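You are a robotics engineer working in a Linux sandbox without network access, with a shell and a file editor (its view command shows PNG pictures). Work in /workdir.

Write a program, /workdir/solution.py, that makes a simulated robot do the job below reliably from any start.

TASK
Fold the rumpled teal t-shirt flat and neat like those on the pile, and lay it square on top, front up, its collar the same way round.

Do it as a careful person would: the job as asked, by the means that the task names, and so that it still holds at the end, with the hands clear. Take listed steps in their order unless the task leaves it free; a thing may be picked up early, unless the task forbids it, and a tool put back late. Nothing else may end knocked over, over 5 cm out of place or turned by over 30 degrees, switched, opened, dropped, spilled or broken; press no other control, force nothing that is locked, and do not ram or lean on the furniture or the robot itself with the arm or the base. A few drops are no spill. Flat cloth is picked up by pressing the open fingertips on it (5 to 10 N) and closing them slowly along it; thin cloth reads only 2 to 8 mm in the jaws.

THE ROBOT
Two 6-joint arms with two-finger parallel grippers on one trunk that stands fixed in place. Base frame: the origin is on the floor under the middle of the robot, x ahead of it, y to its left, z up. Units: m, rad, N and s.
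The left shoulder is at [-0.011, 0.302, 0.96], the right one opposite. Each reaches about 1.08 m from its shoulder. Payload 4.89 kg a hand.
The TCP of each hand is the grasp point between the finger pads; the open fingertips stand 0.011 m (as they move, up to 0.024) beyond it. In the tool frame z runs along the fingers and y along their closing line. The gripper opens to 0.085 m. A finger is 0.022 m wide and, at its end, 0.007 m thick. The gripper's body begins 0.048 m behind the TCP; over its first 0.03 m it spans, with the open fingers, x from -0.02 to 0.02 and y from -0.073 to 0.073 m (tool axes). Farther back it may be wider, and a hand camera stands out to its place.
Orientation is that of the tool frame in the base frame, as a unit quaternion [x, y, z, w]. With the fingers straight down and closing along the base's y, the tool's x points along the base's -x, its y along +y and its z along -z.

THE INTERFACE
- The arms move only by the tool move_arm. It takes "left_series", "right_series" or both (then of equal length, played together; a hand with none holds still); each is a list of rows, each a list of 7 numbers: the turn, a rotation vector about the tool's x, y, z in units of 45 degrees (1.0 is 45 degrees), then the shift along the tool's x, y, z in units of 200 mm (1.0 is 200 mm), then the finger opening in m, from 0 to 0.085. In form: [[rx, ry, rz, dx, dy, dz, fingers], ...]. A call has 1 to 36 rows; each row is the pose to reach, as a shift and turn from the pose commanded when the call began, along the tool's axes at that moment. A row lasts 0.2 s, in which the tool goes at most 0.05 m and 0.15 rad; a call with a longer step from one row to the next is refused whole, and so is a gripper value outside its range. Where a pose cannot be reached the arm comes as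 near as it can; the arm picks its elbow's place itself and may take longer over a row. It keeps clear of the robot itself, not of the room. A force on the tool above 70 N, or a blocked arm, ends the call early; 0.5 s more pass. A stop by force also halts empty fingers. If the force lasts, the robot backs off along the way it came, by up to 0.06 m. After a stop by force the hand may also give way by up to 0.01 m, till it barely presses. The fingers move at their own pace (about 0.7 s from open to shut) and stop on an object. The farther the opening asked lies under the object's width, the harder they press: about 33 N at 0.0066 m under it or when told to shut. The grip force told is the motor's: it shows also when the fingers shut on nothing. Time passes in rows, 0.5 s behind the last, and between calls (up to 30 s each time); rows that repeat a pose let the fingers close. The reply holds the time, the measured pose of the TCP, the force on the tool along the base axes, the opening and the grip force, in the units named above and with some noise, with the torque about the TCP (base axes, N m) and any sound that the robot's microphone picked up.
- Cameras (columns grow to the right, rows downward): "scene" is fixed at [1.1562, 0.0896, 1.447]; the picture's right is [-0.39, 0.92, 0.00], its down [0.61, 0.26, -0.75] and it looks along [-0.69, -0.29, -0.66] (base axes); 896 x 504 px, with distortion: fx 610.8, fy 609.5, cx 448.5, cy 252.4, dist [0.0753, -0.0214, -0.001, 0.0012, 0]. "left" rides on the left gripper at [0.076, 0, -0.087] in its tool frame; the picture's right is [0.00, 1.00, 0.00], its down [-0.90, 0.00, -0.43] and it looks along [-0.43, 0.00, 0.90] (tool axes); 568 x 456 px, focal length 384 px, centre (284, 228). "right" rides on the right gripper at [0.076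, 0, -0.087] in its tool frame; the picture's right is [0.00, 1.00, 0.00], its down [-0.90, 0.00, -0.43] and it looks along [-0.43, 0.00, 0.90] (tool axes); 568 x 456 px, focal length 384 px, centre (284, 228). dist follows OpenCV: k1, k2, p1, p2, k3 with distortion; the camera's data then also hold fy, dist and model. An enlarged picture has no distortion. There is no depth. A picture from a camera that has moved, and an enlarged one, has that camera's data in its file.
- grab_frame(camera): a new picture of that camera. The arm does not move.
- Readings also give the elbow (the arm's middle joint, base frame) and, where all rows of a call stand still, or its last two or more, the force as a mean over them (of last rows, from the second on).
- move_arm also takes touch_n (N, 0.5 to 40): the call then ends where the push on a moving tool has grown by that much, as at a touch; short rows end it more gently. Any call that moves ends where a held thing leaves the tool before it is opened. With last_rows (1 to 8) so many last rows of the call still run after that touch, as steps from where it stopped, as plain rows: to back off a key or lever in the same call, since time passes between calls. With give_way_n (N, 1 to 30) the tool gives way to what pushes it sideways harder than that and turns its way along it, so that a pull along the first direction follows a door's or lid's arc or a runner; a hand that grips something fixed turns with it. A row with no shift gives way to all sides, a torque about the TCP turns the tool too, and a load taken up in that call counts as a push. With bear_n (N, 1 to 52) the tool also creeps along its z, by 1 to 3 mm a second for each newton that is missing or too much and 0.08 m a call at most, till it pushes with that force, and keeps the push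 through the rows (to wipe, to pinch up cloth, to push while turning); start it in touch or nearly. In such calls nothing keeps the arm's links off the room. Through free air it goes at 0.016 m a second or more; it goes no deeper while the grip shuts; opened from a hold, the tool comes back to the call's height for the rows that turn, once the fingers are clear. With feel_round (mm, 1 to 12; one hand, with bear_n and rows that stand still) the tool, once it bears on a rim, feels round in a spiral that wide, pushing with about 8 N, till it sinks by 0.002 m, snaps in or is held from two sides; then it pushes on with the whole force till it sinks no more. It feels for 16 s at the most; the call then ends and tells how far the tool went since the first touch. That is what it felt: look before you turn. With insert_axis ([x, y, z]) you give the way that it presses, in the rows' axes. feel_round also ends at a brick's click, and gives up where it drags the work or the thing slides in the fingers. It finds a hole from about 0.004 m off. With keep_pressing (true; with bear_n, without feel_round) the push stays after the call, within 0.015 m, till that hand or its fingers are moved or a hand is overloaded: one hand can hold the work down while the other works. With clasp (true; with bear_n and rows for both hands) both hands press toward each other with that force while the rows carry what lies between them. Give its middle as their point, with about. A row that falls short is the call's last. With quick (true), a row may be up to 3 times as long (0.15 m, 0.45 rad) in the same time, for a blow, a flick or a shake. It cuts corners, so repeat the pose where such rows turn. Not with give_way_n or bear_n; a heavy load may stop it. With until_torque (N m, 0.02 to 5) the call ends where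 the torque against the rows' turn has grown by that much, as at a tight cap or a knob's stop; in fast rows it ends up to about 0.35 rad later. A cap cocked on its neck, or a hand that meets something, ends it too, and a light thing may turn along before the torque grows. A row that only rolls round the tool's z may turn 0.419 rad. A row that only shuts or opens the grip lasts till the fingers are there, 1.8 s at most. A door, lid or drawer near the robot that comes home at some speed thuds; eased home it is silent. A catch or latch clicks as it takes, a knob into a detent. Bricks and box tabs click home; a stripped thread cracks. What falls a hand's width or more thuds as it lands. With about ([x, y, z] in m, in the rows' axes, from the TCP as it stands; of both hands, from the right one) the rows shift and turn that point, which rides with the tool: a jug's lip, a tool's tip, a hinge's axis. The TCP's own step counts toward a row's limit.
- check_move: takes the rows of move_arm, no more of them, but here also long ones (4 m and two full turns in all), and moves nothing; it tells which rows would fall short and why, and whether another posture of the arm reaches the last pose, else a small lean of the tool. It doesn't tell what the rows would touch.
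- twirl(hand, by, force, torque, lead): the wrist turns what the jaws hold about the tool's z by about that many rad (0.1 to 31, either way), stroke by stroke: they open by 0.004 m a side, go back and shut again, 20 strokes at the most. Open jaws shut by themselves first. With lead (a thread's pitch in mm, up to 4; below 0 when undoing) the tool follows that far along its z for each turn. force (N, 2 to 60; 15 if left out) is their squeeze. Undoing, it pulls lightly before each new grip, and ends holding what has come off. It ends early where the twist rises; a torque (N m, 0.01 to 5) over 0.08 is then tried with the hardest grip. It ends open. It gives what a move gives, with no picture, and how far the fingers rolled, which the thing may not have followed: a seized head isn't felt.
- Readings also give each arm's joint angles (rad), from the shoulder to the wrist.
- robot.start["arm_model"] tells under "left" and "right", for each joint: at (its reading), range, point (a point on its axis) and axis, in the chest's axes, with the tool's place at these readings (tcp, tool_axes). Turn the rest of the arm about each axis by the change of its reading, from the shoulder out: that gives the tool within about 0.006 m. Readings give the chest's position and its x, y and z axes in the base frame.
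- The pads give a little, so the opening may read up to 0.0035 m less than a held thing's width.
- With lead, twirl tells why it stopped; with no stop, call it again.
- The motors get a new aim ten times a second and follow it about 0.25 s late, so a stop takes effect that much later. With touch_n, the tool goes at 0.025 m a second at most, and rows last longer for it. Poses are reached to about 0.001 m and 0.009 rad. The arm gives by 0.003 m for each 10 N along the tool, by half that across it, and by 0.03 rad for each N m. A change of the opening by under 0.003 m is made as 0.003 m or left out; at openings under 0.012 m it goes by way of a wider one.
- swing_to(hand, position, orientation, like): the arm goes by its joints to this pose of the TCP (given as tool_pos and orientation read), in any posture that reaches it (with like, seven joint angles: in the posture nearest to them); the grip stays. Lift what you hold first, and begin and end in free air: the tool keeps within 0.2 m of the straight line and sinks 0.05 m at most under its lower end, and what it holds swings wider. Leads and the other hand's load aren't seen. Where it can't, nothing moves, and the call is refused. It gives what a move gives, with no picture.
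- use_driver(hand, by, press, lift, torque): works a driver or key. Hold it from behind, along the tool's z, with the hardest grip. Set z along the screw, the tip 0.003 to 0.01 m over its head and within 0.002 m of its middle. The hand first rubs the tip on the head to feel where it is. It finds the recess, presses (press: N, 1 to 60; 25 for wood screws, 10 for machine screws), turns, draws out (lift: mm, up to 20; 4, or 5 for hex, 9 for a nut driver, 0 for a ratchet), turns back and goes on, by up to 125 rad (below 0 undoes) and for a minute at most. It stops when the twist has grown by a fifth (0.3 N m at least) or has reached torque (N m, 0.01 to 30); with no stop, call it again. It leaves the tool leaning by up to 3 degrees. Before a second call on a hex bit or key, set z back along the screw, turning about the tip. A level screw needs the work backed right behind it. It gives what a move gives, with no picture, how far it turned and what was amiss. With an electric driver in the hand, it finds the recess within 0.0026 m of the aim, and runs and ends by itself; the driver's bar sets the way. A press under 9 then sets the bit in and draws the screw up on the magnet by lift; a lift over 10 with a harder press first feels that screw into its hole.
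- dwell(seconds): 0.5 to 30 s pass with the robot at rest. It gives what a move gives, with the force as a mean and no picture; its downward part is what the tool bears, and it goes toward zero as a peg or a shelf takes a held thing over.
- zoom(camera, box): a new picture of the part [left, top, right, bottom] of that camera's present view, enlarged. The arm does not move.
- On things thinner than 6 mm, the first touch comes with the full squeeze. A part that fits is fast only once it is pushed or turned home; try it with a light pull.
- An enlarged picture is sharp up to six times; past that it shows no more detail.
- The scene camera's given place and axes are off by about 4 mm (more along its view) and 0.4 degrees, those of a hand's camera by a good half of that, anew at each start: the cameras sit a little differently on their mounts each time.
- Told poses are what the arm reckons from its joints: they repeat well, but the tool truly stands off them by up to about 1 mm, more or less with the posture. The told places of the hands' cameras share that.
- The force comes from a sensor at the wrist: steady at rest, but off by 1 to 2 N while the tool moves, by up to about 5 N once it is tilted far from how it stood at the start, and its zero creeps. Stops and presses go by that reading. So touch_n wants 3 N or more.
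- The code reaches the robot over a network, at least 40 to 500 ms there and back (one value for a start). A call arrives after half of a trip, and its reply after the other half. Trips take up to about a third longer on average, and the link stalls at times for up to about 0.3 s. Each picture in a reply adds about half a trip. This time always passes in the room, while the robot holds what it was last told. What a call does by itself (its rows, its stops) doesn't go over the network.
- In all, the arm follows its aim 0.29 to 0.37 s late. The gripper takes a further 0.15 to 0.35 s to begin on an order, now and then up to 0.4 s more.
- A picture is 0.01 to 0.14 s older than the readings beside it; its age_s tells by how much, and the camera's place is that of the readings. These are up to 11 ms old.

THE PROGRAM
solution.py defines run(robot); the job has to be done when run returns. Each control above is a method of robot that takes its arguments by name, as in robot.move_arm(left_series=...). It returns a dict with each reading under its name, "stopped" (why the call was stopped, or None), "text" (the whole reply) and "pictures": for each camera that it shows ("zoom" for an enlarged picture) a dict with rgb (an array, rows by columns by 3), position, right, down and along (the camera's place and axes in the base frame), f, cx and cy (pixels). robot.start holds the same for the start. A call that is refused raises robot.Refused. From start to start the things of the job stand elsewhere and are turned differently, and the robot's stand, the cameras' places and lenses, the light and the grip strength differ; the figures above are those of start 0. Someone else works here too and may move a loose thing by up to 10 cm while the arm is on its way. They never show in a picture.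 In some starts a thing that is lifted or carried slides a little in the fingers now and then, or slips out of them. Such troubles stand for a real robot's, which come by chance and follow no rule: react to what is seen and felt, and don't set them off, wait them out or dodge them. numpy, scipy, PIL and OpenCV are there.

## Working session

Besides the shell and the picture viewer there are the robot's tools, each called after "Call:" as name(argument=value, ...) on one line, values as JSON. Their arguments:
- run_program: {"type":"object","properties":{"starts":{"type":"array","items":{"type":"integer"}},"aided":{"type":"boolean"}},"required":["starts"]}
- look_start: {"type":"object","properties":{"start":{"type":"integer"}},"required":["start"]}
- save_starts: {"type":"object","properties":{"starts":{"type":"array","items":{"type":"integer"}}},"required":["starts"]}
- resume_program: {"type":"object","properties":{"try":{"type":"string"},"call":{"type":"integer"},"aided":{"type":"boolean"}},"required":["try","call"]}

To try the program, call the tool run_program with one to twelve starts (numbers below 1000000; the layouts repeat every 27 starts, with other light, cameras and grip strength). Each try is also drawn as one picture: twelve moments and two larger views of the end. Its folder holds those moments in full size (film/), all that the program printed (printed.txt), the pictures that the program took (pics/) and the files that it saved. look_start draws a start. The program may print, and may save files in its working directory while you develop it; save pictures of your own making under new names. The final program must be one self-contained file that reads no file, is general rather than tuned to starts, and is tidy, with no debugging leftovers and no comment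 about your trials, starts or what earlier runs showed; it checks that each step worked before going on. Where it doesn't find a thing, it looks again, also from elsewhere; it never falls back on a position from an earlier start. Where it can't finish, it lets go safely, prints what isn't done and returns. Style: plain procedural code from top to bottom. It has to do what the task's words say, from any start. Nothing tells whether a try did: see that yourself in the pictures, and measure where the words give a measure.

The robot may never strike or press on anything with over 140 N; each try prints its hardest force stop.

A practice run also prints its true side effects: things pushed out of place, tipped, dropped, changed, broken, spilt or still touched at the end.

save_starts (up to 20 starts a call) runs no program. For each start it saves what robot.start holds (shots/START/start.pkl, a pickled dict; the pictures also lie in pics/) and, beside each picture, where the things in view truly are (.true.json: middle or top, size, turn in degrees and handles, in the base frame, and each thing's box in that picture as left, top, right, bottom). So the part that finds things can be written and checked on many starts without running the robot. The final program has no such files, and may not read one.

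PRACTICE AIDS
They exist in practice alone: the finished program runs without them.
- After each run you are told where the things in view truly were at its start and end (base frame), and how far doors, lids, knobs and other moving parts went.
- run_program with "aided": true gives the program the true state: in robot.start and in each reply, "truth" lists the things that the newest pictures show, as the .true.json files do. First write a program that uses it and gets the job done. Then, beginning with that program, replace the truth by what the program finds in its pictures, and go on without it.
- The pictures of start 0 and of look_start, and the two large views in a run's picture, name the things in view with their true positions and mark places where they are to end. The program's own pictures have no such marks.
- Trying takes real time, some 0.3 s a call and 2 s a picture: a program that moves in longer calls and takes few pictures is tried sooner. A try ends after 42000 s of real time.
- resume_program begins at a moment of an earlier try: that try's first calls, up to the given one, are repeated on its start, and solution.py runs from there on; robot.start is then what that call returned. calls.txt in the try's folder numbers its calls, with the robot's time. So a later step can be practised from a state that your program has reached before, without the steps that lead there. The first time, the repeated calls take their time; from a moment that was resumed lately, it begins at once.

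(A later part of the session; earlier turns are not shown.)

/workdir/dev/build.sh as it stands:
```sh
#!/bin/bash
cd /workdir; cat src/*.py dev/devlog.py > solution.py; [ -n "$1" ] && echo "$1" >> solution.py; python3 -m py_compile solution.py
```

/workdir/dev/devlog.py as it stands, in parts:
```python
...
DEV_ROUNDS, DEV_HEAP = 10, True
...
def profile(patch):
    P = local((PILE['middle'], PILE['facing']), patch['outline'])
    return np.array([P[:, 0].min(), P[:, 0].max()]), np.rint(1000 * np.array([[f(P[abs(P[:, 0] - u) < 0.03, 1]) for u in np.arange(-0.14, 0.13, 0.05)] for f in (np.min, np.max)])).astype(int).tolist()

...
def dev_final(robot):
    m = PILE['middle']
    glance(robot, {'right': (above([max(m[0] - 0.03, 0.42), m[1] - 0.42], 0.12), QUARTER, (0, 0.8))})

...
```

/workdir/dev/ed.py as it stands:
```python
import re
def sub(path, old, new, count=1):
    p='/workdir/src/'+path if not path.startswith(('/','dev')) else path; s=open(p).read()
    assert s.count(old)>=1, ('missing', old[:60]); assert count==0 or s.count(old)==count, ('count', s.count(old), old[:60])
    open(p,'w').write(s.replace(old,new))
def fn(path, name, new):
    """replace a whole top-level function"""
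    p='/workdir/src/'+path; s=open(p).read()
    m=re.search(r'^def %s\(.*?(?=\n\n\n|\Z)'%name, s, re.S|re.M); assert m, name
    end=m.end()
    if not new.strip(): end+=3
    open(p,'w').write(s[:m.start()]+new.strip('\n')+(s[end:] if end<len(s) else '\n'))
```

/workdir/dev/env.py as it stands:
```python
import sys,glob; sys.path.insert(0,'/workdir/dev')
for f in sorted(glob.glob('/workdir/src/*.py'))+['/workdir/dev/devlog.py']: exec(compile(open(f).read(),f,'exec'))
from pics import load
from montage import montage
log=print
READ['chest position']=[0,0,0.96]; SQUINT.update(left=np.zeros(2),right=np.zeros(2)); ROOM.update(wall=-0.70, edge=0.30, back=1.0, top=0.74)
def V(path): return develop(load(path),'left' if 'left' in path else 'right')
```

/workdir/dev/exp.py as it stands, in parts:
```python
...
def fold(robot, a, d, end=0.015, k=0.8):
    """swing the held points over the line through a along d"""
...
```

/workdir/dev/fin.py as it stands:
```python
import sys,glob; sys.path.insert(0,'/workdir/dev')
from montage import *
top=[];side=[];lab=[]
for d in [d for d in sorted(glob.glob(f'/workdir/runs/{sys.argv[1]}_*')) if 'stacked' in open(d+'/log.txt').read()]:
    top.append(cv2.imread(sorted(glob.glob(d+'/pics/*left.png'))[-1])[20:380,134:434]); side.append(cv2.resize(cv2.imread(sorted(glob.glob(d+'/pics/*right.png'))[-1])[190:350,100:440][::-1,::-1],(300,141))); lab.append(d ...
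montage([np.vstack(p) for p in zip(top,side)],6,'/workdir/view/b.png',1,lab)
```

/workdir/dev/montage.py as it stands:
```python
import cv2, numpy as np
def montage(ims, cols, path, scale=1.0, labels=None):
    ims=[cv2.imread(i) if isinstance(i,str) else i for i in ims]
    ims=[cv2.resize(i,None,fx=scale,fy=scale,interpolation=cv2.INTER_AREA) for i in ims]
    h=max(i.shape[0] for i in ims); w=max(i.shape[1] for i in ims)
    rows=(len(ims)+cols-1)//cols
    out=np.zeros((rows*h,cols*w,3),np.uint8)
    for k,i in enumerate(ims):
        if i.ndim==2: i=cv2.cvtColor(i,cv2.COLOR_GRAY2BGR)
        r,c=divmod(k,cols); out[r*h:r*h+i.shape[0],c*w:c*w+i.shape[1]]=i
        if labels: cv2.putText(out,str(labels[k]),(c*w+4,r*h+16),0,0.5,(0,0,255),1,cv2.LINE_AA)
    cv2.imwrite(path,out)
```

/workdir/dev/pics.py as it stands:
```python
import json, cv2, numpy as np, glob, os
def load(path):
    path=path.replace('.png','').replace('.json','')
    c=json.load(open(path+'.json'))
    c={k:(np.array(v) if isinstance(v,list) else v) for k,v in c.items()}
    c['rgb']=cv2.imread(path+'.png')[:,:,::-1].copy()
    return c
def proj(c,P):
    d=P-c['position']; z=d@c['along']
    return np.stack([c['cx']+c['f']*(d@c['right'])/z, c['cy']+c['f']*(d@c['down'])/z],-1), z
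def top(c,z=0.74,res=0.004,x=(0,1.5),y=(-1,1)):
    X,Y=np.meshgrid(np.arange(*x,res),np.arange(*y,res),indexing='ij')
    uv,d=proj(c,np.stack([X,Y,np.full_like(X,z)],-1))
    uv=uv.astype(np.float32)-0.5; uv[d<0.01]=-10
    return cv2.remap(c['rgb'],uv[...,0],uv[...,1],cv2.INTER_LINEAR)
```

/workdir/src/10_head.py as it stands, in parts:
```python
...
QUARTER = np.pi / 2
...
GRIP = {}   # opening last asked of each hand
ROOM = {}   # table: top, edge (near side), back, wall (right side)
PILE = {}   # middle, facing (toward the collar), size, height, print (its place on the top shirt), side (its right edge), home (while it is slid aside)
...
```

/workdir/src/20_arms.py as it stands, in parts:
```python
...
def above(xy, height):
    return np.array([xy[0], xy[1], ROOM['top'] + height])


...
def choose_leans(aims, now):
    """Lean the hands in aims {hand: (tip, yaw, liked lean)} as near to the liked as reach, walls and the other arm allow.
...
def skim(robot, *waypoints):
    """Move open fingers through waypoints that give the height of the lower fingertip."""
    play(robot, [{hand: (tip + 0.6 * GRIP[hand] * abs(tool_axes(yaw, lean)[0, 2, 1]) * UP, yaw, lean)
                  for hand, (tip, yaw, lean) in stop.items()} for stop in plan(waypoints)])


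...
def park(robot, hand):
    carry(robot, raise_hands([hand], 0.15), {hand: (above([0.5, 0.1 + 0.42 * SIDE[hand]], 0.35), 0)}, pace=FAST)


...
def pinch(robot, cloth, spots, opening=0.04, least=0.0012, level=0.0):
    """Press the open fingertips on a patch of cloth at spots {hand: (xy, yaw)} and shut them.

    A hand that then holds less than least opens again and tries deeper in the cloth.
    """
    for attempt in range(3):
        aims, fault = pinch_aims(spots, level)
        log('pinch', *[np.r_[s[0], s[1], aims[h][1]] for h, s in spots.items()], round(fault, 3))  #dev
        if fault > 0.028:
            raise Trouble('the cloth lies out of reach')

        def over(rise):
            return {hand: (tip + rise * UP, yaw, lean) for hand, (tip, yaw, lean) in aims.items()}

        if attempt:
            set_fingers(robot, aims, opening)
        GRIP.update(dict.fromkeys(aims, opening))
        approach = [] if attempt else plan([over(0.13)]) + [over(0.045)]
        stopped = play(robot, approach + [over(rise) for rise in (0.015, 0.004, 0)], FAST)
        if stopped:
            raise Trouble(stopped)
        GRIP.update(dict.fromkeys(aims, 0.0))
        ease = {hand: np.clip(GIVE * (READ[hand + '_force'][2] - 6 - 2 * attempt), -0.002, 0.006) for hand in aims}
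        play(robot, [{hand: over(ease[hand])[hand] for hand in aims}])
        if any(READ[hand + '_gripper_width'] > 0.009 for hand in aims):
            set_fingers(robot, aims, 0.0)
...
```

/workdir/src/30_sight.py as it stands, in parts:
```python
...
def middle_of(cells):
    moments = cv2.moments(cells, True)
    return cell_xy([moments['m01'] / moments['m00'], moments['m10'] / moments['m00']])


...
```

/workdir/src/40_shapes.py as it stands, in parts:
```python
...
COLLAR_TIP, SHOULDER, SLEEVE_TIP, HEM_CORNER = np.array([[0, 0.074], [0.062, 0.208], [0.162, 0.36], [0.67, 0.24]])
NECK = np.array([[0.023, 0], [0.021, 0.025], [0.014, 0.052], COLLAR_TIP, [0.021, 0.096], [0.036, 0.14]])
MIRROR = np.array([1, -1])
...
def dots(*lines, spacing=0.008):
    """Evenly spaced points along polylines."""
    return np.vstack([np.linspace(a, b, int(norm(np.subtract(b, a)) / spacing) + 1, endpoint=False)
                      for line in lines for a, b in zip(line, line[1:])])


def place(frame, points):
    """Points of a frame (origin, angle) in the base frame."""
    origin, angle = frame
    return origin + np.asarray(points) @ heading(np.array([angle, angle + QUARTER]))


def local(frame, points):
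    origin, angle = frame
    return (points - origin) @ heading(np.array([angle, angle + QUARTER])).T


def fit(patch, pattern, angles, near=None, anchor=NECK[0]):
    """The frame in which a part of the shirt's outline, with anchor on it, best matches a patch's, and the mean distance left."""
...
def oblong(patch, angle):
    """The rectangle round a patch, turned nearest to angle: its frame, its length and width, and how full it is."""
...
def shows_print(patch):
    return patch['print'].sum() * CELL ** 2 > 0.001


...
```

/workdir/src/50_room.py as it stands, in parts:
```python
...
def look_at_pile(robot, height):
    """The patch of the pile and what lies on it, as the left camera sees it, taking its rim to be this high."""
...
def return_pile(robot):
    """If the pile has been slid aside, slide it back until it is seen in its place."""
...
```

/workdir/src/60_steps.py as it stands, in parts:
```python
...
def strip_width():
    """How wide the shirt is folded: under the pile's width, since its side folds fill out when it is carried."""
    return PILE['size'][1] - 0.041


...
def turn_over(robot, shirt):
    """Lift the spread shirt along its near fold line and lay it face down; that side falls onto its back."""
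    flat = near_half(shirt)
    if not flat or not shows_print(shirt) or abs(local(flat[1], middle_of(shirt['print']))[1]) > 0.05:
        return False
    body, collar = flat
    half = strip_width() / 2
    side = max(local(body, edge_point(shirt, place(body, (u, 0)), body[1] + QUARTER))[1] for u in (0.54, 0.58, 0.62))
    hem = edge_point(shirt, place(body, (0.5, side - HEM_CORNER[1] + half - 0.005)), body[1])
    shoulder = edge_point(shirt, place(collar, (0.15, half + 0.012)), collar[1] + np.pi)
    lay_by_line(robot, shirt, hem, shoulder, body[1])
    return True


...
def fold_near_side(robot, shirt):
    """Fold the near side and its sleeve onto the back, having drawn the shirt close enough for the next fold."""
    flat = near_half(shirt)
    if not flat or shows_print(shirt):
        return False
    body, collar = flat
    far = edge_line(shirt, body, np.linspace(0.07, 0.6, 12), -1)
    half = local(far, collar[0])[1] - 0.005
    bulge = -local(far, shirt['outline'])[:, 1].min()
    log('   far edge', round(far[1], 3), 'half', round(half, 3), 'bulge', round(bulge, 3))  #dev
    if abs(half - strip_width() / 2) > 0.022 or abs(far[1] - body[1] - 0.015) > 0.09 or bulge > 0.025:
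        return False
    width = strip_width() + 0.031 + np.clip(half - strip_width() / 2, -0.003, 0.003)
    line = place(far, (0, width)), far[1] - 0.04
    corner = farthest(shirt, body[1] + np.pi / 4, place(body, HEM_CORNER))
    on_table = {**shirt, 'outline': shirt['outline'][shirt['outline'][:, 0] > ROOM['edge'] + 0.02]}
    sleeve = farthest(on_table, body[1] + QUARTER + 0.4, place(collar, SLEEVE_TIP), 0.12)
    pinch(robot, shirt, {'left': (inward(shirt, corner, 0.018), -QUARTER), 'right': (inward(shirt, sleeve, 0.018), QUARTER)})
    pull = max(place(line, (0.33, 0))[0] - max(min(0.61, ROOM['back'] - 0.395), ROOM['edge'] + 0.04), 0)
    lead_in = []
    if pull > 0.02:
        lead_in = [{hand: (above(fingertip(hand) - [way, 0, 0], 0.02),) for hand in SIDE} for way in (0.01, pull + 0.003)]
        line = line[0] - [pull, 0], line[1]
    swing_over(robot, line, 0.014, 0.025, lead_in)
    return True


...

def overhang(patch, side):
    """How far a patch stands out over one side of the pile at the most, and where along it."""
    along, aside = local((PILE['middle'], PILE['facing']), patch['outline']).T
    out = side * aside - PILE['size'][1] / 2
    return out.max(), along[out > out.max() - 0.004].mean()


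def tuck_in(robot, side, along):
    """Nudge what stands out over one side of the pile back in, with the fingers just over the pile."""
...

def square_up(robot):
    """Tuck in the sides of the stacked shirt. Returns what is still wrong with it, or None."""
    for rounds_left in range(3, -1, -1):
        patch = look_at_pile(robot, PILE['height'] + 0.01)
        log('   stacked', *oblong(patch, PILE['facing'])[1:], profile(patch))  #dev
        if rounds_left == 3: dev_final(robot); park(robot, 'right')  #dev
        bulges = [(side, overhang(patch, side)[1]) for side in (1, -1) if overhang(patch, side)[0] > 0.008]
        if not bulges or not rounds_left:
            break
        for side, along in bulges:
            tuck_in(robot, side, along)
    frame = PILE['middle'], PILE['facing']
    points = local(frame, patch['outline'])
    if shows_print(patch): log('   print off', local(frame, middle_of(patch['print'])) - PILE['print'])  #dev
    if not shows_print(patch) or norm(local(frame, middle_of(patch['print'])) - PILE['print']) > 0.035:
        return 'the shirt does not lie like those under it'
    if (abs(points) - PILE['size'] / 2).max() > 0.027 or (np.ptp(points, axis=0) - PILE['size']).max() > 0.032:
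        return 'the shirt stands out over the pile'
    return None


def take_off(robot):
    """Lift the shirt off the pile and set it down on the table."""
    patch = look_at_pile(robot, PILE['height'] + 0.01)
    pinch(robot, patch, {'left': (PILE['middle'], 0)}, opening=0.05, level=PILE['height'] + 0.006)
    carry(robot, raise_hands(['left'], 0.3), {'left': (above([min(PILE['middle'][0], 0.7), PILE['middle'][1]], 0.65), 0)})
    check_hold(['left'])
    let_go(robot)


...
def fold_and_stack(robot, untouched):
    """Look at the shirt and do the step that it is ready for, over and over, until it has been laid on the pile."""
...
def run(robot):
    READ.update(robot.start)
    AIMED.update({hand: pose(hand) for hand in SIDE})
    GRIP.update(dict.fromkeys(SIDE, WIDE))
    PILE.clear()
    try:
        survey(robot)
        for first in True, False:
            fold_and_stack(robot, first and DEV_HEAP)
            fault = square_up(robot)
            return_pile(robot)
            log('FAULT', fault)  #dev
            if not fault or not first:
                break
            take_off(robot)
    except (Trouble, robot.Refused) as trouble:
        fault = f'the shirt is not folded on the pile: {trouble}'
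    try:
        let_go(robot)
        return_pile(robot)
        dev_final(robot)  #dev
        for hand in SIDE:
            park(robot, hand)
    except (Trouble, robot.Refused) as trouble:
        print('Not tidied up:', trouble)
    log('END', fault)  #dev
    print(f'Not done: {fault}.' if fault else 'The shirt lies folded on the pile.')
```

View /workdir/view/a.png

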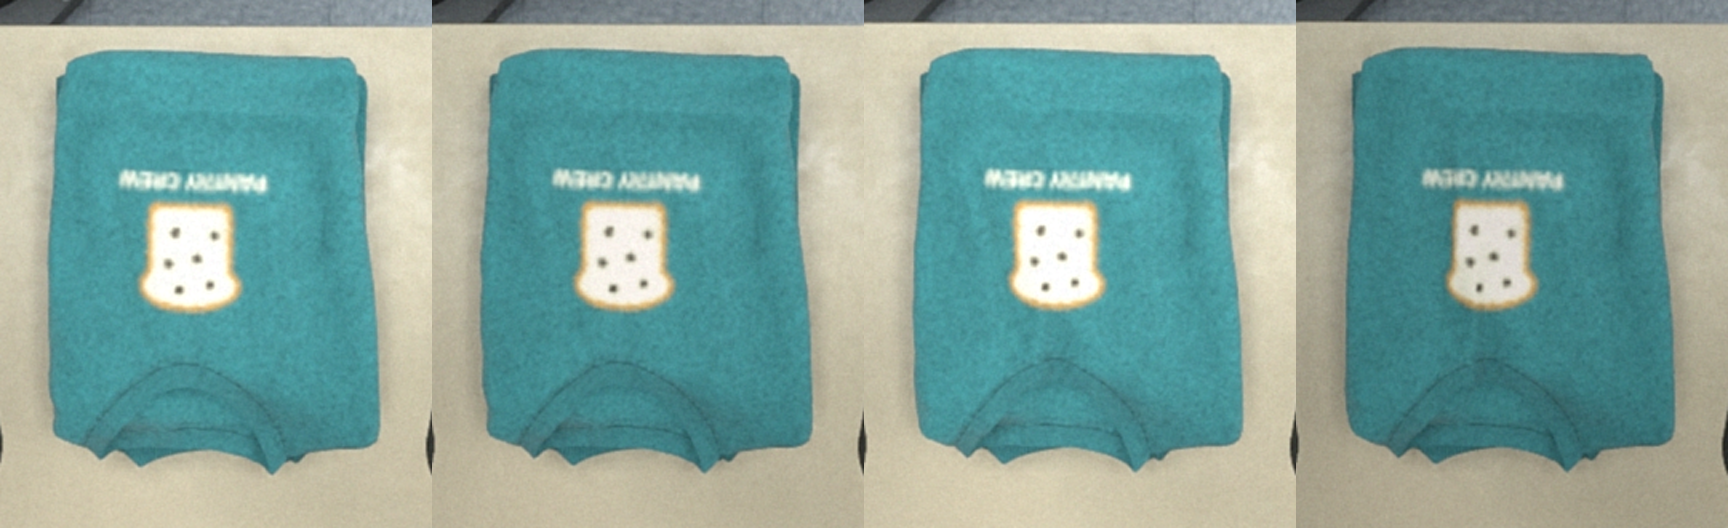

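```bash
cd /workdir && python3 - <<'EOF'
exec(open('dev/ed.py').read())
sub('60_steps.py',"""    half = strip_width() / 2
    side = max""","""    half = strip_width() / 2 - 0.006
    side = max""")
sub('60_steps.py',"half = local(far, collar[0])[1] - 0.005","half = local(far, collar[0])[1]")
sub('60_steps.py','''def overhang(patch, side):''','''def pat_down(robot):
    """Press out the rucks that the fingers left along the fold."""
    GRIP['left'] = 0.06
    for aside in 0, -0.085, 0.085:
        spot = place((PILE['middle'], PILE['facing']), (0.06 - PILE['size'][0] / 2, aside))
        skim(robot, *[{'left': (above(spot, PILE['height'] + rise), PILE['facing'] - QUARTER)} for rise in (0.08, 0.03, 0.007, 0.007, 0.007, 0.08)])


def overhang(patch, side):''')
fn('60_steps.py','square_up','''def square_up(robot):
    """Tuck in the sides of the stacked shirt. Returns the patch that it then makes."""
    for rounds_left in range(3, -1, -1):
        patch = look_at_pile(robot, PILE['height'] + 0.01)
        log('   stacked', *oblong(patch, PILE['facing'])[1:], profile(patch))  #dev
        if rounds_left == 3: dev_final(robot); park(robot, 'right')  #dev
        bulges = [(side, overhang(patch, side)[1]) for side in (1, -1) if overhang(patch, side)[0] > 0.008]
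        if not bulges or not rounds_left:
            return patch
        for side, along in bulges:
            tuck_in(robot, side, along)


def flaw(patch):
    """What is wrong with the stacked shirt, or None."""
    frame = PILE['middle'], PILE['facing']
    points = local(frame, patch['outline'])
    if shows_print(patch): log('   print off', local(frame, middle_of(patch['print'])) - PILE['print'])  #dev
    if not shows_print(patch) or norm(local(frame, middle_of(patch['print'])) - PILE['print']) > 0.035:
        return 'the shirt does not lie like those under it'
    if (abs(points) - PILE['size'] / 2).max() > 0.025 or (np.ptp(points, axis=0) - PILE['size']).max() > 0.03:
        return 'the shirt stands out over the pile'
    tips = dots(NECK[2:5] * MIRROR, NECK[2:5], spacing=0.003)
    collar, misfit = fit(patch, tips, PILE['facing'] + np.pi + np.arange(-0.24, 0.25, 0.08), anchor=COLLAR_TIP)
    log('   collar off', local(oblong(patch, PILE['facing'])[0], collar[0]), misfit)  #dev
    if misfit < 0.0025 and abs(local(oblong(patch, PILE['facing'])[0], collar[0])[1]) > 0.027:
        return 'the collar is not in the middle'
    return None
''')
sub('60_steps.py','''        for first in True, False:
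            fold_and_stack(robot, first and DEV_HEAP)
            fault = square_up(robot)
            return_pile(robot)
            log('FAULT', fault)  #dev
            if not fault or not first:
                break
            take_off(robot)
''','''        for attempt in range(3):
            if attempt:
                print('Folding it again:', fault)
                take_off(robot)
            fold_and_stack(robot, attempt == 0 and DEV_HEAP)
            dev_final(robot); park(robot, 'right'); log('   unpatted', profile(look_at_pile(robot, PILE['height'] + 0.01)))  #dev
            pat_down(robot)
            fault = flaw(square_up(robot))
            return_pile(robot)
            log('FAULT', fault)  #dev
            if not fault:
                break
''')
EOF
sed -i 's/print off|/print off|collar off|unpatted|/' dev/res; rm -rf /tmp/variants; dev/build.sh "DEV_ROUNDS = 16"; python3 - <<'EOF'
exec(open('/workdir/dev/env.py').read())
# planner check of the pat on near and far tables
for edge,mid in (0.2,(0.416,0.11)),(0.2,(0.416,0.3)),(0.25,(0.46,0.44)),(0.3,(0.51,0.49)),(0.6,(0.81,0.11)):
    ROOM.update(edge=edge,back=edge+0.7,wall=-0.6)
    now={'left':(above((0.3,mid[1]+0.1),0.3),0,np.zeros(2)),'right':(above((0.5,-0.2),0.35),0,np.zeros(2))}
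    for aside in 0,-0.085,0.085:
        new,f=choose_leans({'left':(above((mid[0]-0.116,mid[1]+aside),0.045),-QUARTER,np.zeros(2))},now)
        print(edge,mid,aside,new['left'][2],round(f,3))
EOF
```

```text
0.2 (0.416, 0.11) 0 [0. 0.] 0.0
0.2 (0.416, 0.11) -0.085 [0. 0.] 0.0
0.2 (0.416, 0.11) 0.085 [-0.055  0.05 ] 0.0
0.2 (0.416, 0.3) 0 [-0.25  0.13] 0.0
0.2 (0.416, 0.3) -0.085 [-0.095  0.065] 0.0
0.2 (0.416, 0.3) 0.085 [-0.38 -0.  ] 0.0
0.25 (0.46, 0.44) 0 [-0.22  -0.065] 0.0
0.25 (0.46, 0.44) -0.085 [-0.2 -0. ] 0.0
0.25 (0.46, 0.44) 0.085 [-0.125 -0.11 ] 0.0
0.3 (0.51, 0.49) 0 [-0.035  0.005] 0.0
0.3 (0.51, 0.49) -0.085 [-0.07  -0.015] 0.0
0.3 (0.51, 0.49) 0.085 [0. 0.] 0.0
0.6 (0.81, 0.11) 0 [0. 0.] 0.0
0.6 (0.81, 0.11) -0.085 [0. 0.] 0.0
0.6 (0.81, 0.11) 0.085 [0. 0.] 0.0
```

Call:
run_program(starts=[147,148,149,150,151,152,153,154,155,156,157,159], aided=true)

```text
start 147: the program ran to its end; ended at 213 s after 106 calls; force stops 0; side effects: none; picture: runs/045_start147/film.png
truly, at the start (base frame, m): rumpled teal t-shirt middle [0.454, -0.183, 0.783], its own corners (two of the hem, then the upper outer ends) [[0.322, -0.197, 0.745], [0.476, -0.168, 0.747], [0.378, -0.309, 0.742], [0.364, -0.133, 0.741]], the middle of its top edge [0.595, -0.199, 0.746], 14% lying open
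truly, at the end (base frame, m): rumpled teal t-shirt middle [0.413, 0.484, 0.791], its own corners (two of the hem, then the upper outer ends) [[0.565, 0.569, 0.786], [0.561, 0.417, 0.783], [0.507, 0.549, 0.808], [0.484, 0.429, 0.79]], the middle of its top edge [0.592, 0.484, 0.781], 28% lying open; folded teal t-shirt middle [0.424, 0.484, 0.769], turned -88.0 degrees; folded teal t-shirt middle [0.44, 0.475, 0.749], turned -90.0 degrees
The shirt lies folded on the pile.

start 148: the program ran to its end; ended at 233 s after 124 calls; force stops 0; side effects: none; picture: runs/045_start148/film.png
truly, at the start (base frame, m): rumpled teal t-shirt middle [0.543, -0.272, 0.783], its own corners (two of the hem, then the upper outer ends) [[0.411, -0.283, 0.745], [0.566, -0.257, 0.747], [0.465, -0.396, 0.742], [0.454, -0.221, 0.741]], the middle of its top edge [0.684, -0.29, 0.746], 14% lying open
truly, at the end (base frame, m): rumpled teal t-shirt middle [0.552, 0.488, 0.792], its own corners (two of the hem, then the upper outer ends) [[0.689, 0.585, 0.784], [0.697, 0.395, 0.785], [0.66, 0.524, 0.79], [0.63, 0.463, 0.785]], the middle of its top edge [0.728, 0.497, 0.781], 28% lying open; folded teal t-shirt middle [0.571, 0.485, 0.769], turned -89.0 degrees; folded teal t-shirt middle [0.588, 0.487, 0.749], turned -91.0 degrees
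The shirt lies folded on the pile.

start 149: the program ran to its end; ended at 245 s after 126 calls; force stops 0; side effects: none; picture: runs/045_start149/film.png
truly, at the start (base frame, m): rumpled teal t-shirt middle [0.652, -0.314, 0.783], its own corners (two of the hem, then the upper outer ends) [[0.52, -0.323, 0.745], [0.675, -0.299, 0.747], [0.572, -0.437, 0.742], [0.564, -0.261, 0.741]], the middle of its top edge [0.793, -0.334, 0.746], 14% lying open
truly, at the end (base frame, m): rumpled teal t-shirt middle [0.605, 0.438, 0.793], its own corners (two of the hem, then the upper outer ends) [[0.749, 0.519, 0.786], [0.748, 0.368, 0.791], [0.705, 0.479, 0.809], [0.688, 0.401, 0.791]], the middle of its top edge [0.777, 0.441, 0.781], 27% lying open; folded teal t-shirt middle [0.622, 0.436, 0.769], turned -88.0 degrees; folded teal t-shirt middle [0.638, 0.436, 0.749], turned -91.0 degrees
The shirt lies folded on the pile.

start 150: the program ran to its end; ended at 217 s after 106 calls; force stops 0; side effects: none; picture: runs/045_start150/film.png
truly, at the start (base frame, m): rumpled teal t-shirt middle [0.525, -0.324, 0.783], its own corners (two of the hem, then the upper outer ends) [[0.393, -0.321, 0.745], [0.549, -0.311, 0.747], [0.435, -0.439, 0.742], [0.442, -0.264, 0.741]], the middle of its top edge [0.664, -0.355, 0.746], 14% lying open
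truly, at the end (base frame, m): rumpled teal t-shirt middle [0.487, 0.443, 0.792], its own corners (two of the hem, then the upper outer ends) [[0.627, 0.514, 0.801], [0.647, 0.383, 0.786], [0.582, 0.512, 0.793], [0.556, 0.4, 0.791]], the middle of its top edge [0.657, 0.446, 0.781], 26% lying open; folded teal t-shirt middle [0.513, 0.436, 0.769], turned -89.0 degrees; folded teal t-shirt middle [0.531, 0.441, 0.749], turned -91.0 degrees
The shirt lies folded on the pile.

start 151: the program ran to its end; ended at 202 s after 105 calls; force stops 0; side effects: none; picture: runs/045_start151/film.png
truly, at the start (base frame, m): rumpled teal t-shirt middle [0.564, -0.337, 0.783], its own corners (two of the hem, then the upper outer ends) [[0.433, -0.351, 0.745], [0.586, -0.322, 0.747], [0.488, -0.463, 0.742], [0.474, -0.288, 0.741]], the middle of its top edge [0.705, -0.352, 0.746], 14% lying open
truly, at the end (base frame, m): rumpled teal t-shirt middle [0.543, 0.433, 0.793], its own corners (two of the hem, then the upper outer ends) [[0.685, 0.501, 0.788], [0.693, 0.371, 0.791], [0.632, 0.485, 0.803], [0.627, 0.394, 0.801]], the middle of its top edge [0.718, 0.414, 0.781], 27% lying open; folded teal t-shirt middle [0.563, 0.436, 0.769], turned -89.0 degrees; folded teal t-shirt middle [0.581, 0.441, 0.749], turned -91.0 degrees
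The shirt lies folded on the pile.

start 152: the program ran to its end; ended at 298 s after 138 calls; force stops 0; side effects: none; picture: runs/045_start152/film.png
truly, at the start (base frame, m): rumpled teal t-shirt middle [0.626, -0.193, 0.783], its own corners (two of the hem, then the upper outer ends) [[0.496, -0.216, 0.745], [0.647, -0.176, 0.747], [0.559, -0.323, 0.742], [0.533, -0.149, 0.741]], the middle of its top edge [0.768, -0.198, 0.746], 14% lying open
truly, at the end (base frame, m): rumpled teal t-shirt middle [0.609, 0.489, 0.793], its own corners (two of the hem, then the upper outer ends) [[0.745, 0.59, 0.784], [0.765, 0.434, 0.782], [0.727, 0.524, 0.798], [0.69, 0.46, 0.784]], the middle of its top edge [0.774, 0.475, 0.781], 27% lying open; folded teal t-shirt middle [0.618, 0.488, 0.769], turned -88.0 degrees; folded teal t-shirt middle [0.633, 0.492, 0.749], turned -90.0 degrees
Trying again: the cloth is not in the fingers
Trying again: stopped in row 4 (right hand): the held thing left the tool; the commanded pose is now the measured one
The shirt lies folded on the pile.

start 153: the program ran to its end; ended at 258 s after 126 calls; force stops 0; side effects: none; picture: runs/045_start153/film.png
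truly, at the start (base frame, m): rumpled teal t-shirt middle [0.803, -0.201, 0.783], its own corners (two of the hem, then the upper outer ends) [[0.677, -0.159, 0.745], [0.829, -0.196, 0.747], [0.682, -0.284, 0.742], [0.741, -0.119, 0.741]], the middle of its top edge [0.925, -0.273, 0.746], 14% lying open
truly, at the end (base frame, m): rumpled teal t-shirt middle [0.807, 0.486, 0.793], its own corners (two of the hem, then the upper outer ends) [[0.972, 0.601, 0.788], [0.968, 0.395, 0.784], [0.916, 0.5, 0.791], [0.895, 0.474, 0.784]], the middle of its top edge [0.965, 0.469, 0.781], 27% lying open
The shirt lies folded on the pile.

start 154: the program ran to its end; ended at 243 s after 110 calls; force stops 0; side effects: none; picture: runs/045_start154/film.png
truly, at the start (base frame, m): rumpled teal t-shirt middle [0.475, -0.305, 0.783], its own corners (two of the hem, then the upper outer ends) [[0.346, -0.278, 0.745], [0.501, -0.297, 0.747], [0.365, -0.402, 0.742], [0.405, -0.23, 0.741]], the middle of its top edge [0.606, -0.362, 0.746], 14% lying open
truly, at the end (base frame, m): rumpled teal t-shirt middle [0.459, 0.435, 0.792], its own corners (two of the hem, then the upper outer ends) [[0.609, 0.519, 0.785], [0.591, 0.374, 0.798], [0.565, 0.491, 0.798], [0.536, 0.385, 0.793]], the middle of its top edge [0.637, 0.436, 0.781], 27% lying open; folded teal t-shirt middle [0.47, 0.434, 0.769], turned -89.0 degrees; folded teal t-shirt middle [0.486, 0.425, 0.749], turned -91.0 degrees
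The shirt lies folded on the pile.

start 155: the program ran to its end; ended at 499 s after 247 calls; force stops 0; side effects: none; picture: runs/045_start155/film.png
truly, at the start (base frame, m): rumpled teal t-shirt middle [0.579, -0.282, 0.783], its own corners (two of the hem, then the upper outer ends) [[0.447, -0.272, 0.745], [0.604, -0.271, 0.747], [0.482, -0.393, 0.742], [0.499, -0.218, 0.741]], the middle of its top edge [0.715, -0.322, 0.746], 14% lying open
truly, at the end (base frame, m): rumpled teal t-shirt middle [0.559, 0.477, 0.792], its own corners (two of the hem, then the upper outer ends) [[0.711, 0.557, 0.802], [0.702, 0.413, 0.784], [0.651, 0.54, 0.796], [0.63, 0.434, 0.789]], the middle of its top edge [0.725, 0.459, 0.781], 26% lying open; folded teal t-shirt middle [0.575, 0.48, 0.769], turned -89.0 degrees
Folding it again: the collar is not in the middle
The shirt lies folded on the pile.

start 156: the program ran to its end; ended at 234 s after 120 calls; force stops 0; side effects: none; picture: runs/045_start156/film.png
truly, at the start (base frame, m): rumpled teal t-shirt middle [0.798, -0.27, 0.783], its own corners (two of the hem, then the upper outer ends) [[0.67, -0.237, 0.745], [0.824, -0.263, 0.747], [0.684, -0.362, 0.742], [0.73, -0.192, 0.741]], the middle of its top edge [0.925, -0.332, 0.746], 14% lying open
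truly, at the end (base frame, m): rumpled teal t-shirt middle [0.812, 0.486, 0.793], its own corners (two of the hem, then the upper outer ends) [[0.957, 0.614, 0.79], [0.924, 0.391, 0.781], [0.931, 0.495, 0.792], [0.91, 0.47, 0.791]], the middle of its top edge [0.984, 0.485, 0.781], 28% lying open
The shirt lies folded on the pile.

start 157: the program ran to its end; ended at 262 s after 120 calls; force stops 0; side effects: none; picture: runs/045_start157/film.png
truly, at the start (base frame, m): rumpled teal t-shirt middle [0.805, -0.182, 0.783], its own corners (two of the hem, then the upper outer ends) [[0.684, -0.129, 0.745], [0.832, -0.179, 0.747], [0.677, -0.254, 0.742], [0.751, -0.094, 0.741]], the middle of its top edge [0.92, -0.264, 0.746], 14% lying open
truly, at the end (base frame, m): rumpled teal t-shirt middle [0.8, 0.493, 0.792], its own corners (two of the hem, then the upper outer ends) [[0.957, 0.583, 0.788], [0.966, 0.425, 0.792], [0.899, 0.526, 0.799], [0.872, 0.496, 0.784]], the middle of its top edge [0.958, 0.496, 0.79], 25% lying open
The shirt lies folded on the pile.

start 159: the program ran to its end; ended at 216 s after 106 calls; force stops 0; side effects: none; picture: runs/045_start159/film.png
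truly, at the start (base frame, m): rumpled teal t-shirt middle [0.378, -0.287, 0.783], its own corners (two of the hem, then the upper outer ends) [[0.251, -0.322, 0.745], [0.398, -0.268, 0.747], [0.325, -0.423, 0.742], [0.281, -0.253, 0.741]], the middle of its top edge [0.52, -0.278, 0.746], 14% lying open
truly, at the end (base frame, m): rumpled teal t-shirt middle [0.403, 0.489, 0.792], its own corners (two of the hem, then the upper outer ends) [[0.55, 0.555, 0.787], [0.532, 0.425, 0.794], [0.517, 0.55, 0.799], [0.462, 0.431, 0.791]], the middle of its top edge [0.582, 0.497, 0.781], 27% lying open; folded teal t-shirt middle [0.419, 0.484, 0.769], turned -89.0 degrees; folded teal t-shirt middle [0.435, 0.476, 0.749], turned -91.0 degrees
The shirt lies folded on the pile.
```

```bash
cd /workdir; dev/res 045 'unpatted|stacked|print off|collar off|TROUB|FAULT|back \[' | cut -c1-230; python3 dev/centre.py 045; for d in runs/045*; do echo $d $(awk '/packet/{p=1} p&&/truth/{print $NF}' $d/log.txt); done; python3 dev/fin.py 045
```

```text
045_start147 0.194} 0.0387  variant 1 1
 unpatted (([-.181, .186]), [[-131, -131, -133, -141, -142, -138], [137, 134, 132, 136, 138, 140]])
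 stacked [.37 .284] .8855 (([-.183, .186]), [[-131, -130, -133, -141, -142, -139], [136, 134, 132, 136, 138, 140]])
 print off [ .008 -.009]
 collar off [ .184 -.004] .0015
 back [ .012 -.004] .012
 FAULT None
045_start148 0.348} 0.0387  variant 11 
 unpatted (([-.189, .176]), [[-132, -134, -138, -144, -146, -146], [134, 134, 146, 154, 162, 164]])
 stacked [.363 .311] .8523 (([-.187, .176]), [[-133, -134, -138, -144, -147, -147], [133, 134, 144, 154, 161, 163]])
 stacked [.365 .297] .8700 (([-.187, .178]), [[-133, -134, -137, -140, -140, -140], [134, 134, 142, 152, 153, 153]])
 stacked [.363 .293] .8822 (([-.187, .176]), [[-133, -134, -138, -140, -140, -140], [133, 134, 142, 150, 151, 150]])
 stacked [.363 .292] .8832 (([-.187, .176]), [[-133, -134, -137, -140, -141, -140], [134, 133, 142, 148, 149, 148]])
 print off [-.005 -.004]
 collar off [.181 .002] .0017
 back [.002 .002] .018
 FAULT None
045_start149 0.396} 0.0385  variant 0 1
 unpatted (([-.184, .177]), [[-134, -132, -133, -136, -144, -145], [136, 133, 140, 149, 155, 160]])
 stacked [.365 .307] .8439 (([-.185, .179]), [[-134, -133, -133, -138, -144, -145], [136, 135, 138, 149, 155, 161]])
 stacked [.363 .302] .8570 (([-.186, .177]), [[-134, -133, -133, -138, -144, -146], [136, 133, 136, 145, 150, 154]])
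 stacked [.365 .298] .8586 (([-.186, .179]), [[-133, -133, -133, -138, -144, -146], [135, 135, 136, 145, 148, 151]])
 stacked [.365 .295] .8656 (([-.186, .179]), [[-134, -134, -133, -138, -144, -146], [135, 133, 136, 144, 147, 147]])
 print off [-.003 -.006]
 collar off [ .182 -.004] .0008
 back [ .003 -.002] .032
 FAULT None
045_start150 0.296} 0.0385  variant 8 1
 unpatted (([-.19, .17]), [[-135, -135, -134, -135, -136, -136], [132, 134, 142, 147, 152, 154]])
 stacked [.358 .292] .8859 (([-.188, .168]), [[-133, -133, -134, -135, -136, -136], [134, 134, 142, 147, 152, 154]])
 stacked [.36 .288] .8876 (([-.19, .17]), [[-135, -133, -132, -135, -136, -136], [132, 134, 142, 145, 145, 150]])
 stacked [.36 .284] .8983 (([-.188, .17 ]), [[-135, -133, -134, -137, -137, -136], [133, 132, 140, 143, 143, 146]])
 print off [-.017 -.008]
 collar off [ .178 -.015] .0030
 FAULT None
045_start151 0.346} 0.0388  variant 5 1
 unpatted (([-.189, .177]), [[-134, -137, -144, -150, -155, -156], [135, 134, 131, 134, 135, 137]])
 stacked [.368 .294] .8789 (([-.19 , .179]), [[-134, -139, -146, -150, -155, -156], [135, 134, 131, 134, 135, 137]])
 stacked [.366 .286] .8969 (([-.19 , .177]), [[-134, -137, -144, -146, -147, -146], [135, 134, 133, 133, 135, 136]])
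 print off [-.004 -.023]
 collar off [ .178 -.024] .0019
 FAULT None
045_start152 0.396} 0.0384  variant 3 1
 TROUBLE the cloth is not in the fingers
 TROUBLE stopped in row 4 (right hand): the held thing left the tool; the commanded pose is now the measured one
 unpatted (([-.179, .176]), [[-134, -133, -136, -140, -148, -155], [131, 131, 130, 134, 140, 141]])
 stacked [.357 .297] .8590 (([-.179, .176]), [[-134, -133, -138, -142, -148, -155], [130, 131, 131, 134, 140, 141]])
 stacked [.357 .287] .8798 (([-.179, .176]), [[-134, -134, -138, -140, -141, -145], [132, 131, 130, 134, 140, 141]])
 print off [ .003 -.023]
 collar off [ .178 -.019] .0019
 back [.003 .001] .01
 FAULT None
045_start153 0.594} 0.0385  variant 10 
 unpatted (([-.177, .167]), [[-133, -133, -143, -153, -159, -159], [132, 131, 139, 147, 154, 158]])
 stacked [.347 .32 ] .8388 (([-.179, .167]), [[-133, -133, -143, -153, -159, -159], [134, 131, 139, 147, 154, 158]])
 stacked [.345 .305] .8644 (([-.178, .167]), [[-133, -132, -141, -147, -149, -149], [133, 131, 137, 144, 148, 154]])
 stacked [.347 .296] .8824 (([-.179, .167]), [[-133, -132, -141, -145, -145, -146], [134, 131, 137, 143, 146, 148]])
 stacked [.346 .294] .8858 (([-.178, .167]), [[-133, -132, -141, -145, -145, -146], [134, 131, 135, 141, 144, 145]])
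 print off [-.008 -.015]
 collar off [ .174 -.015] .0028
 back [-.001 -. ] -.009
 FAULT None
045_start154 0.244} 0.0375  variant 7 1
 unpatted (([-.182, .185]), [[-135, -134, -134, -142, -150, -151], [134, 133, 132, 138, 141, 141]])
 stacked [.37 .293] .8753 (([-.183, .185]), [[-135, -134, -134, -142, -150, -151], [134, 133, 133, 139, 141, 141]])
 stacked [.369 .289] .8807 (([-.183, .185]), [[-135, -134, -133, -140, -142, -145], [134, 133, 132, 138, 141, 142]])
 print off [ .003 -.009]
 collar off [ .184 -.003] .0012
 back [ .012 -.002] -.018
 FAULT None
045_start155 0.346} 0.0389  variant 6 1
 unpatted (([-.179, .173]), [[-132, -131, -135, -142, -146, -146], [133, 132, 136, 143, 143, 143]])
 stacked [.354 .292] .8765 (([-.182, .173]), [[-131, -131, -137, -142, -147, -146], [133, 132, 136, 143, 144, 143]])
 stacked [.354 .285] .8890 (([-.182, .171]), [[-131, -131, -135, -137, -138, -138], [134, 134, 136, 143, 145, 145]])
 print off [-.007 -.019]
 collar off [ .172 -.032] .0023
 back [.005 .002] -.017
 FAULT the collar is not in the middle
 unpatted (([-.181, .168]), [[-130, -130, -138, -144, -148, -148], [129, 128, 126, 133, 133, 133]])
 stacked [.352 .283] .8949 (([-.182, .168]), [[-130, -132, -138, -144, -146, -148], [129, 128, 127, 131, 133, 133]])
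 stacked [.353 .276] .9053 (([-.182, .17 ]), [[-130, -132, -138, -141, -141, -139], [129, 128, 127, 131, 133, 133]])
 print off [-.007 -.027]
 collar off [.175 .009] .0028
 back [-.005 -.008] .025
 FAULT None
045_start156 0.592} 0.0384  variant 2 1
 unpatted (([-.175, .186]), [[-132, -130, -137, -147, -153, -154], [150, 148, 147, 157, 157, 164]])
 stacked [.361 .319] .8537 (([-.175, .186]), [[-132, -130, -139, -149, -153, -154], [148, 148, 146, 157, 157, 164]])
 stacked [.362 .302] .8799 (([-.174, .186]), [[-132, -130, -139, -143, -145, -146], [148, 148, 146, 153, 155, 150]])
 stacked [.36 .296] .8973 (([-.173, .184]), [[-132, -130, -137, -143, -145, -146], [148, 148, 146, 147, 149, 148]])
 stacked [.361 .297] .8910 (([-.175, .184]), [[-132, -130, -137, -143, -145, -146], [148, 148, 146, 147, 147, 148]])
 print off [ .015 -.006]
 collar off [ .181 -.005] .0010
 back [ .006 -. ] -.005
 FAULT None
045_start157 0.594} 0.0386  variant 4 1
 unpatted (([-.178, .168]), [[-132, -131, -131, -135, -141, -146], [133, 132, 140, 148, 156, 161]])
 stacked [.348 .309] .8411 (([-.18 , .166]), [[-132, -131, -132, -135, -141, -146], [133, 132, 140, 148, 156, 161]])
 stacked [.349 .294] .8643 (([-.179, .168]), [[-132, -131, -132, -133, -137, -140], [133, 132, 138, 145, 147, 152]])
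 stacked [.347 .292] .8749 (([-.18 , .166]), [[-132, -131, -130, -133, -136, -140], [133, 132, 138, 146, 146, 150]])
 stacked [.348 .289] .8762 (([-.18 , .166]), [[-132, -131, -132, -133, -137, -140], [133, 132, 138, 144, 144, 148]])
 print off [-.016 -.004]
 collar off [ .176 -.007] .0021
 back [-.002 .002] .032
 FAULT None
045_start159 0.194} 0.0383  variant 9 1
 unpatted (([-.185, .181]), [[-132, -131, -131, -134, -140, -141], [136, 135, 137, 141, 144, 144]])
 stacked [.369 .289] .8764 (([-.187, .181]), [[-133, -132, -132, -134, -142, -142], [134, 133, 137, 140, 144, 144]])
 print off [ .001 -.001]
 collar off [.185 .003] .0012
 back [ .005 -.001] .011
 FAULT None
045_start147   edge 0.19 half 0.119 width 0.235 taper -0.041 | packet neck-mid -0.026 ang -0.007 W 0.254 | grips [0.0068, 0.0064] | neck y -0.007  edges -142 140  neck-edge centre -0.006
045_start148   edge 0.35 half 0.124 width 0.236 taper -0.028 | packet neck-mid -0.019 ang -0.014 W 0.264 | grips [0.0081, 0.0059] | neck y 0.011  edges -147 163  neck-edge centre 0.003
045_start149   edge 0.40 half 0.117 width 0.232 taper -0.044 | packet neck-mid 0.042 ang -0.008 W 0.250 | grips [0.0071, 0.0043] | neck y 0.000  edges -145 161  neck-edge centre -0.008
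045_start150   edge 0.30 half 0.120 width 0.238 taper -0.053 | packet neck-mid -0.063 ang -0.024 W 0.255 | grips [0.0072, 0.0065] | neck y 0.009  edges -136 154  neck-edge centre -0.000
045_start151   edge 0.35 half 0.118 width 0.234 taper -0.061 | packet neck-mid -0.021 ang -0.027 W 0.260 | grips [0.0069, 0.006] | neck y -0.028  edges -156 137  neck-edge centre -0.018
045_start152   edge 0.40 half 0.115 width 0.230 taper -0.044 | packet neck-mid 0.037 ang 0.000 W 0.248 | grips [0.0076, 0.0065] | neck y -0.021  edges -155 141  neck-edge centre -0.014
045_start153   edge 0.59 half 0.117 width 0.230 taper -0.040 | packet neck-mid 0.215 ang -0.008 W 0.246 | grips [0.0048, 0.0048] | neck y -0.019  edges -159 158  neck-edge centre -0.019
045_start154   edge 0.24 half 0.120 width 0.236 taper -0.029 | packet neck-mid -0.039 ang 0.000 W 0.254 | grips [0.0068, 0.0064] | neck y -0.003  edges -151 141  neck-edge centre 0.002
045_start155   edge 0.35 half 0.116 width 0.232 taper -0.050 | packet neck-mid -0.018 ang 0.000 W 0.254 | grips [0.0056, 0.0052] | neck y -0.028  edges -147 144  neck-edge centre -0.027
045_start156   edge 0.59 half 0.111 width 0.224 taper -0.034 | packet neck-mid 0.235 ang 0.009 W 0.242 | grips [0.0059, 0.0041] | neck y -0.008  edges -154 164  neck-edge centre -0.013
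045_start157   edge 0.59 half 0.119 width 0.226 taper -0.028 | packet neck-mid 0.211 ang -0.023 W 0.241 | grips [0.0068, 0.0065] | neck y 0.006  edges -146 161  neck-edge centre -0.001
045_start159   edge 0.19 half 0.114 width 0.231 taper -0.019 | packet neck-mid -0.036 ang 0.007 W 0.251 | grips [0.0076, 0.0059] | neck y 0.010  edges -142 144  neck-edge centre 0.009
runs/045_start147 0.817 0.815 0.815
runs/045_start148 0.815 0.816 0.818
runs/045_start149 0.821 0.821 0.821
runs/045_start150 0.818 0.817 0.82
runs/045_start151 0.816 0.816 0.821
runs/045_start152 0.819 0.819 0.82
runs/045_start153 0.818 0.818 0.822
runs/045_start154 0.818 0.815 0.817
runs/045_start155 0.822 0.821 0.863 0.769 0.778 0.776 0.783 0.768 0.771 0.772 0.793 0.817 0.815 0.817
runs/045_start156 0.819 0.817 0.825
runs/045_start157 0.816 0.816 0.82
runs/045_start159 0.816 0.816 0.816
```

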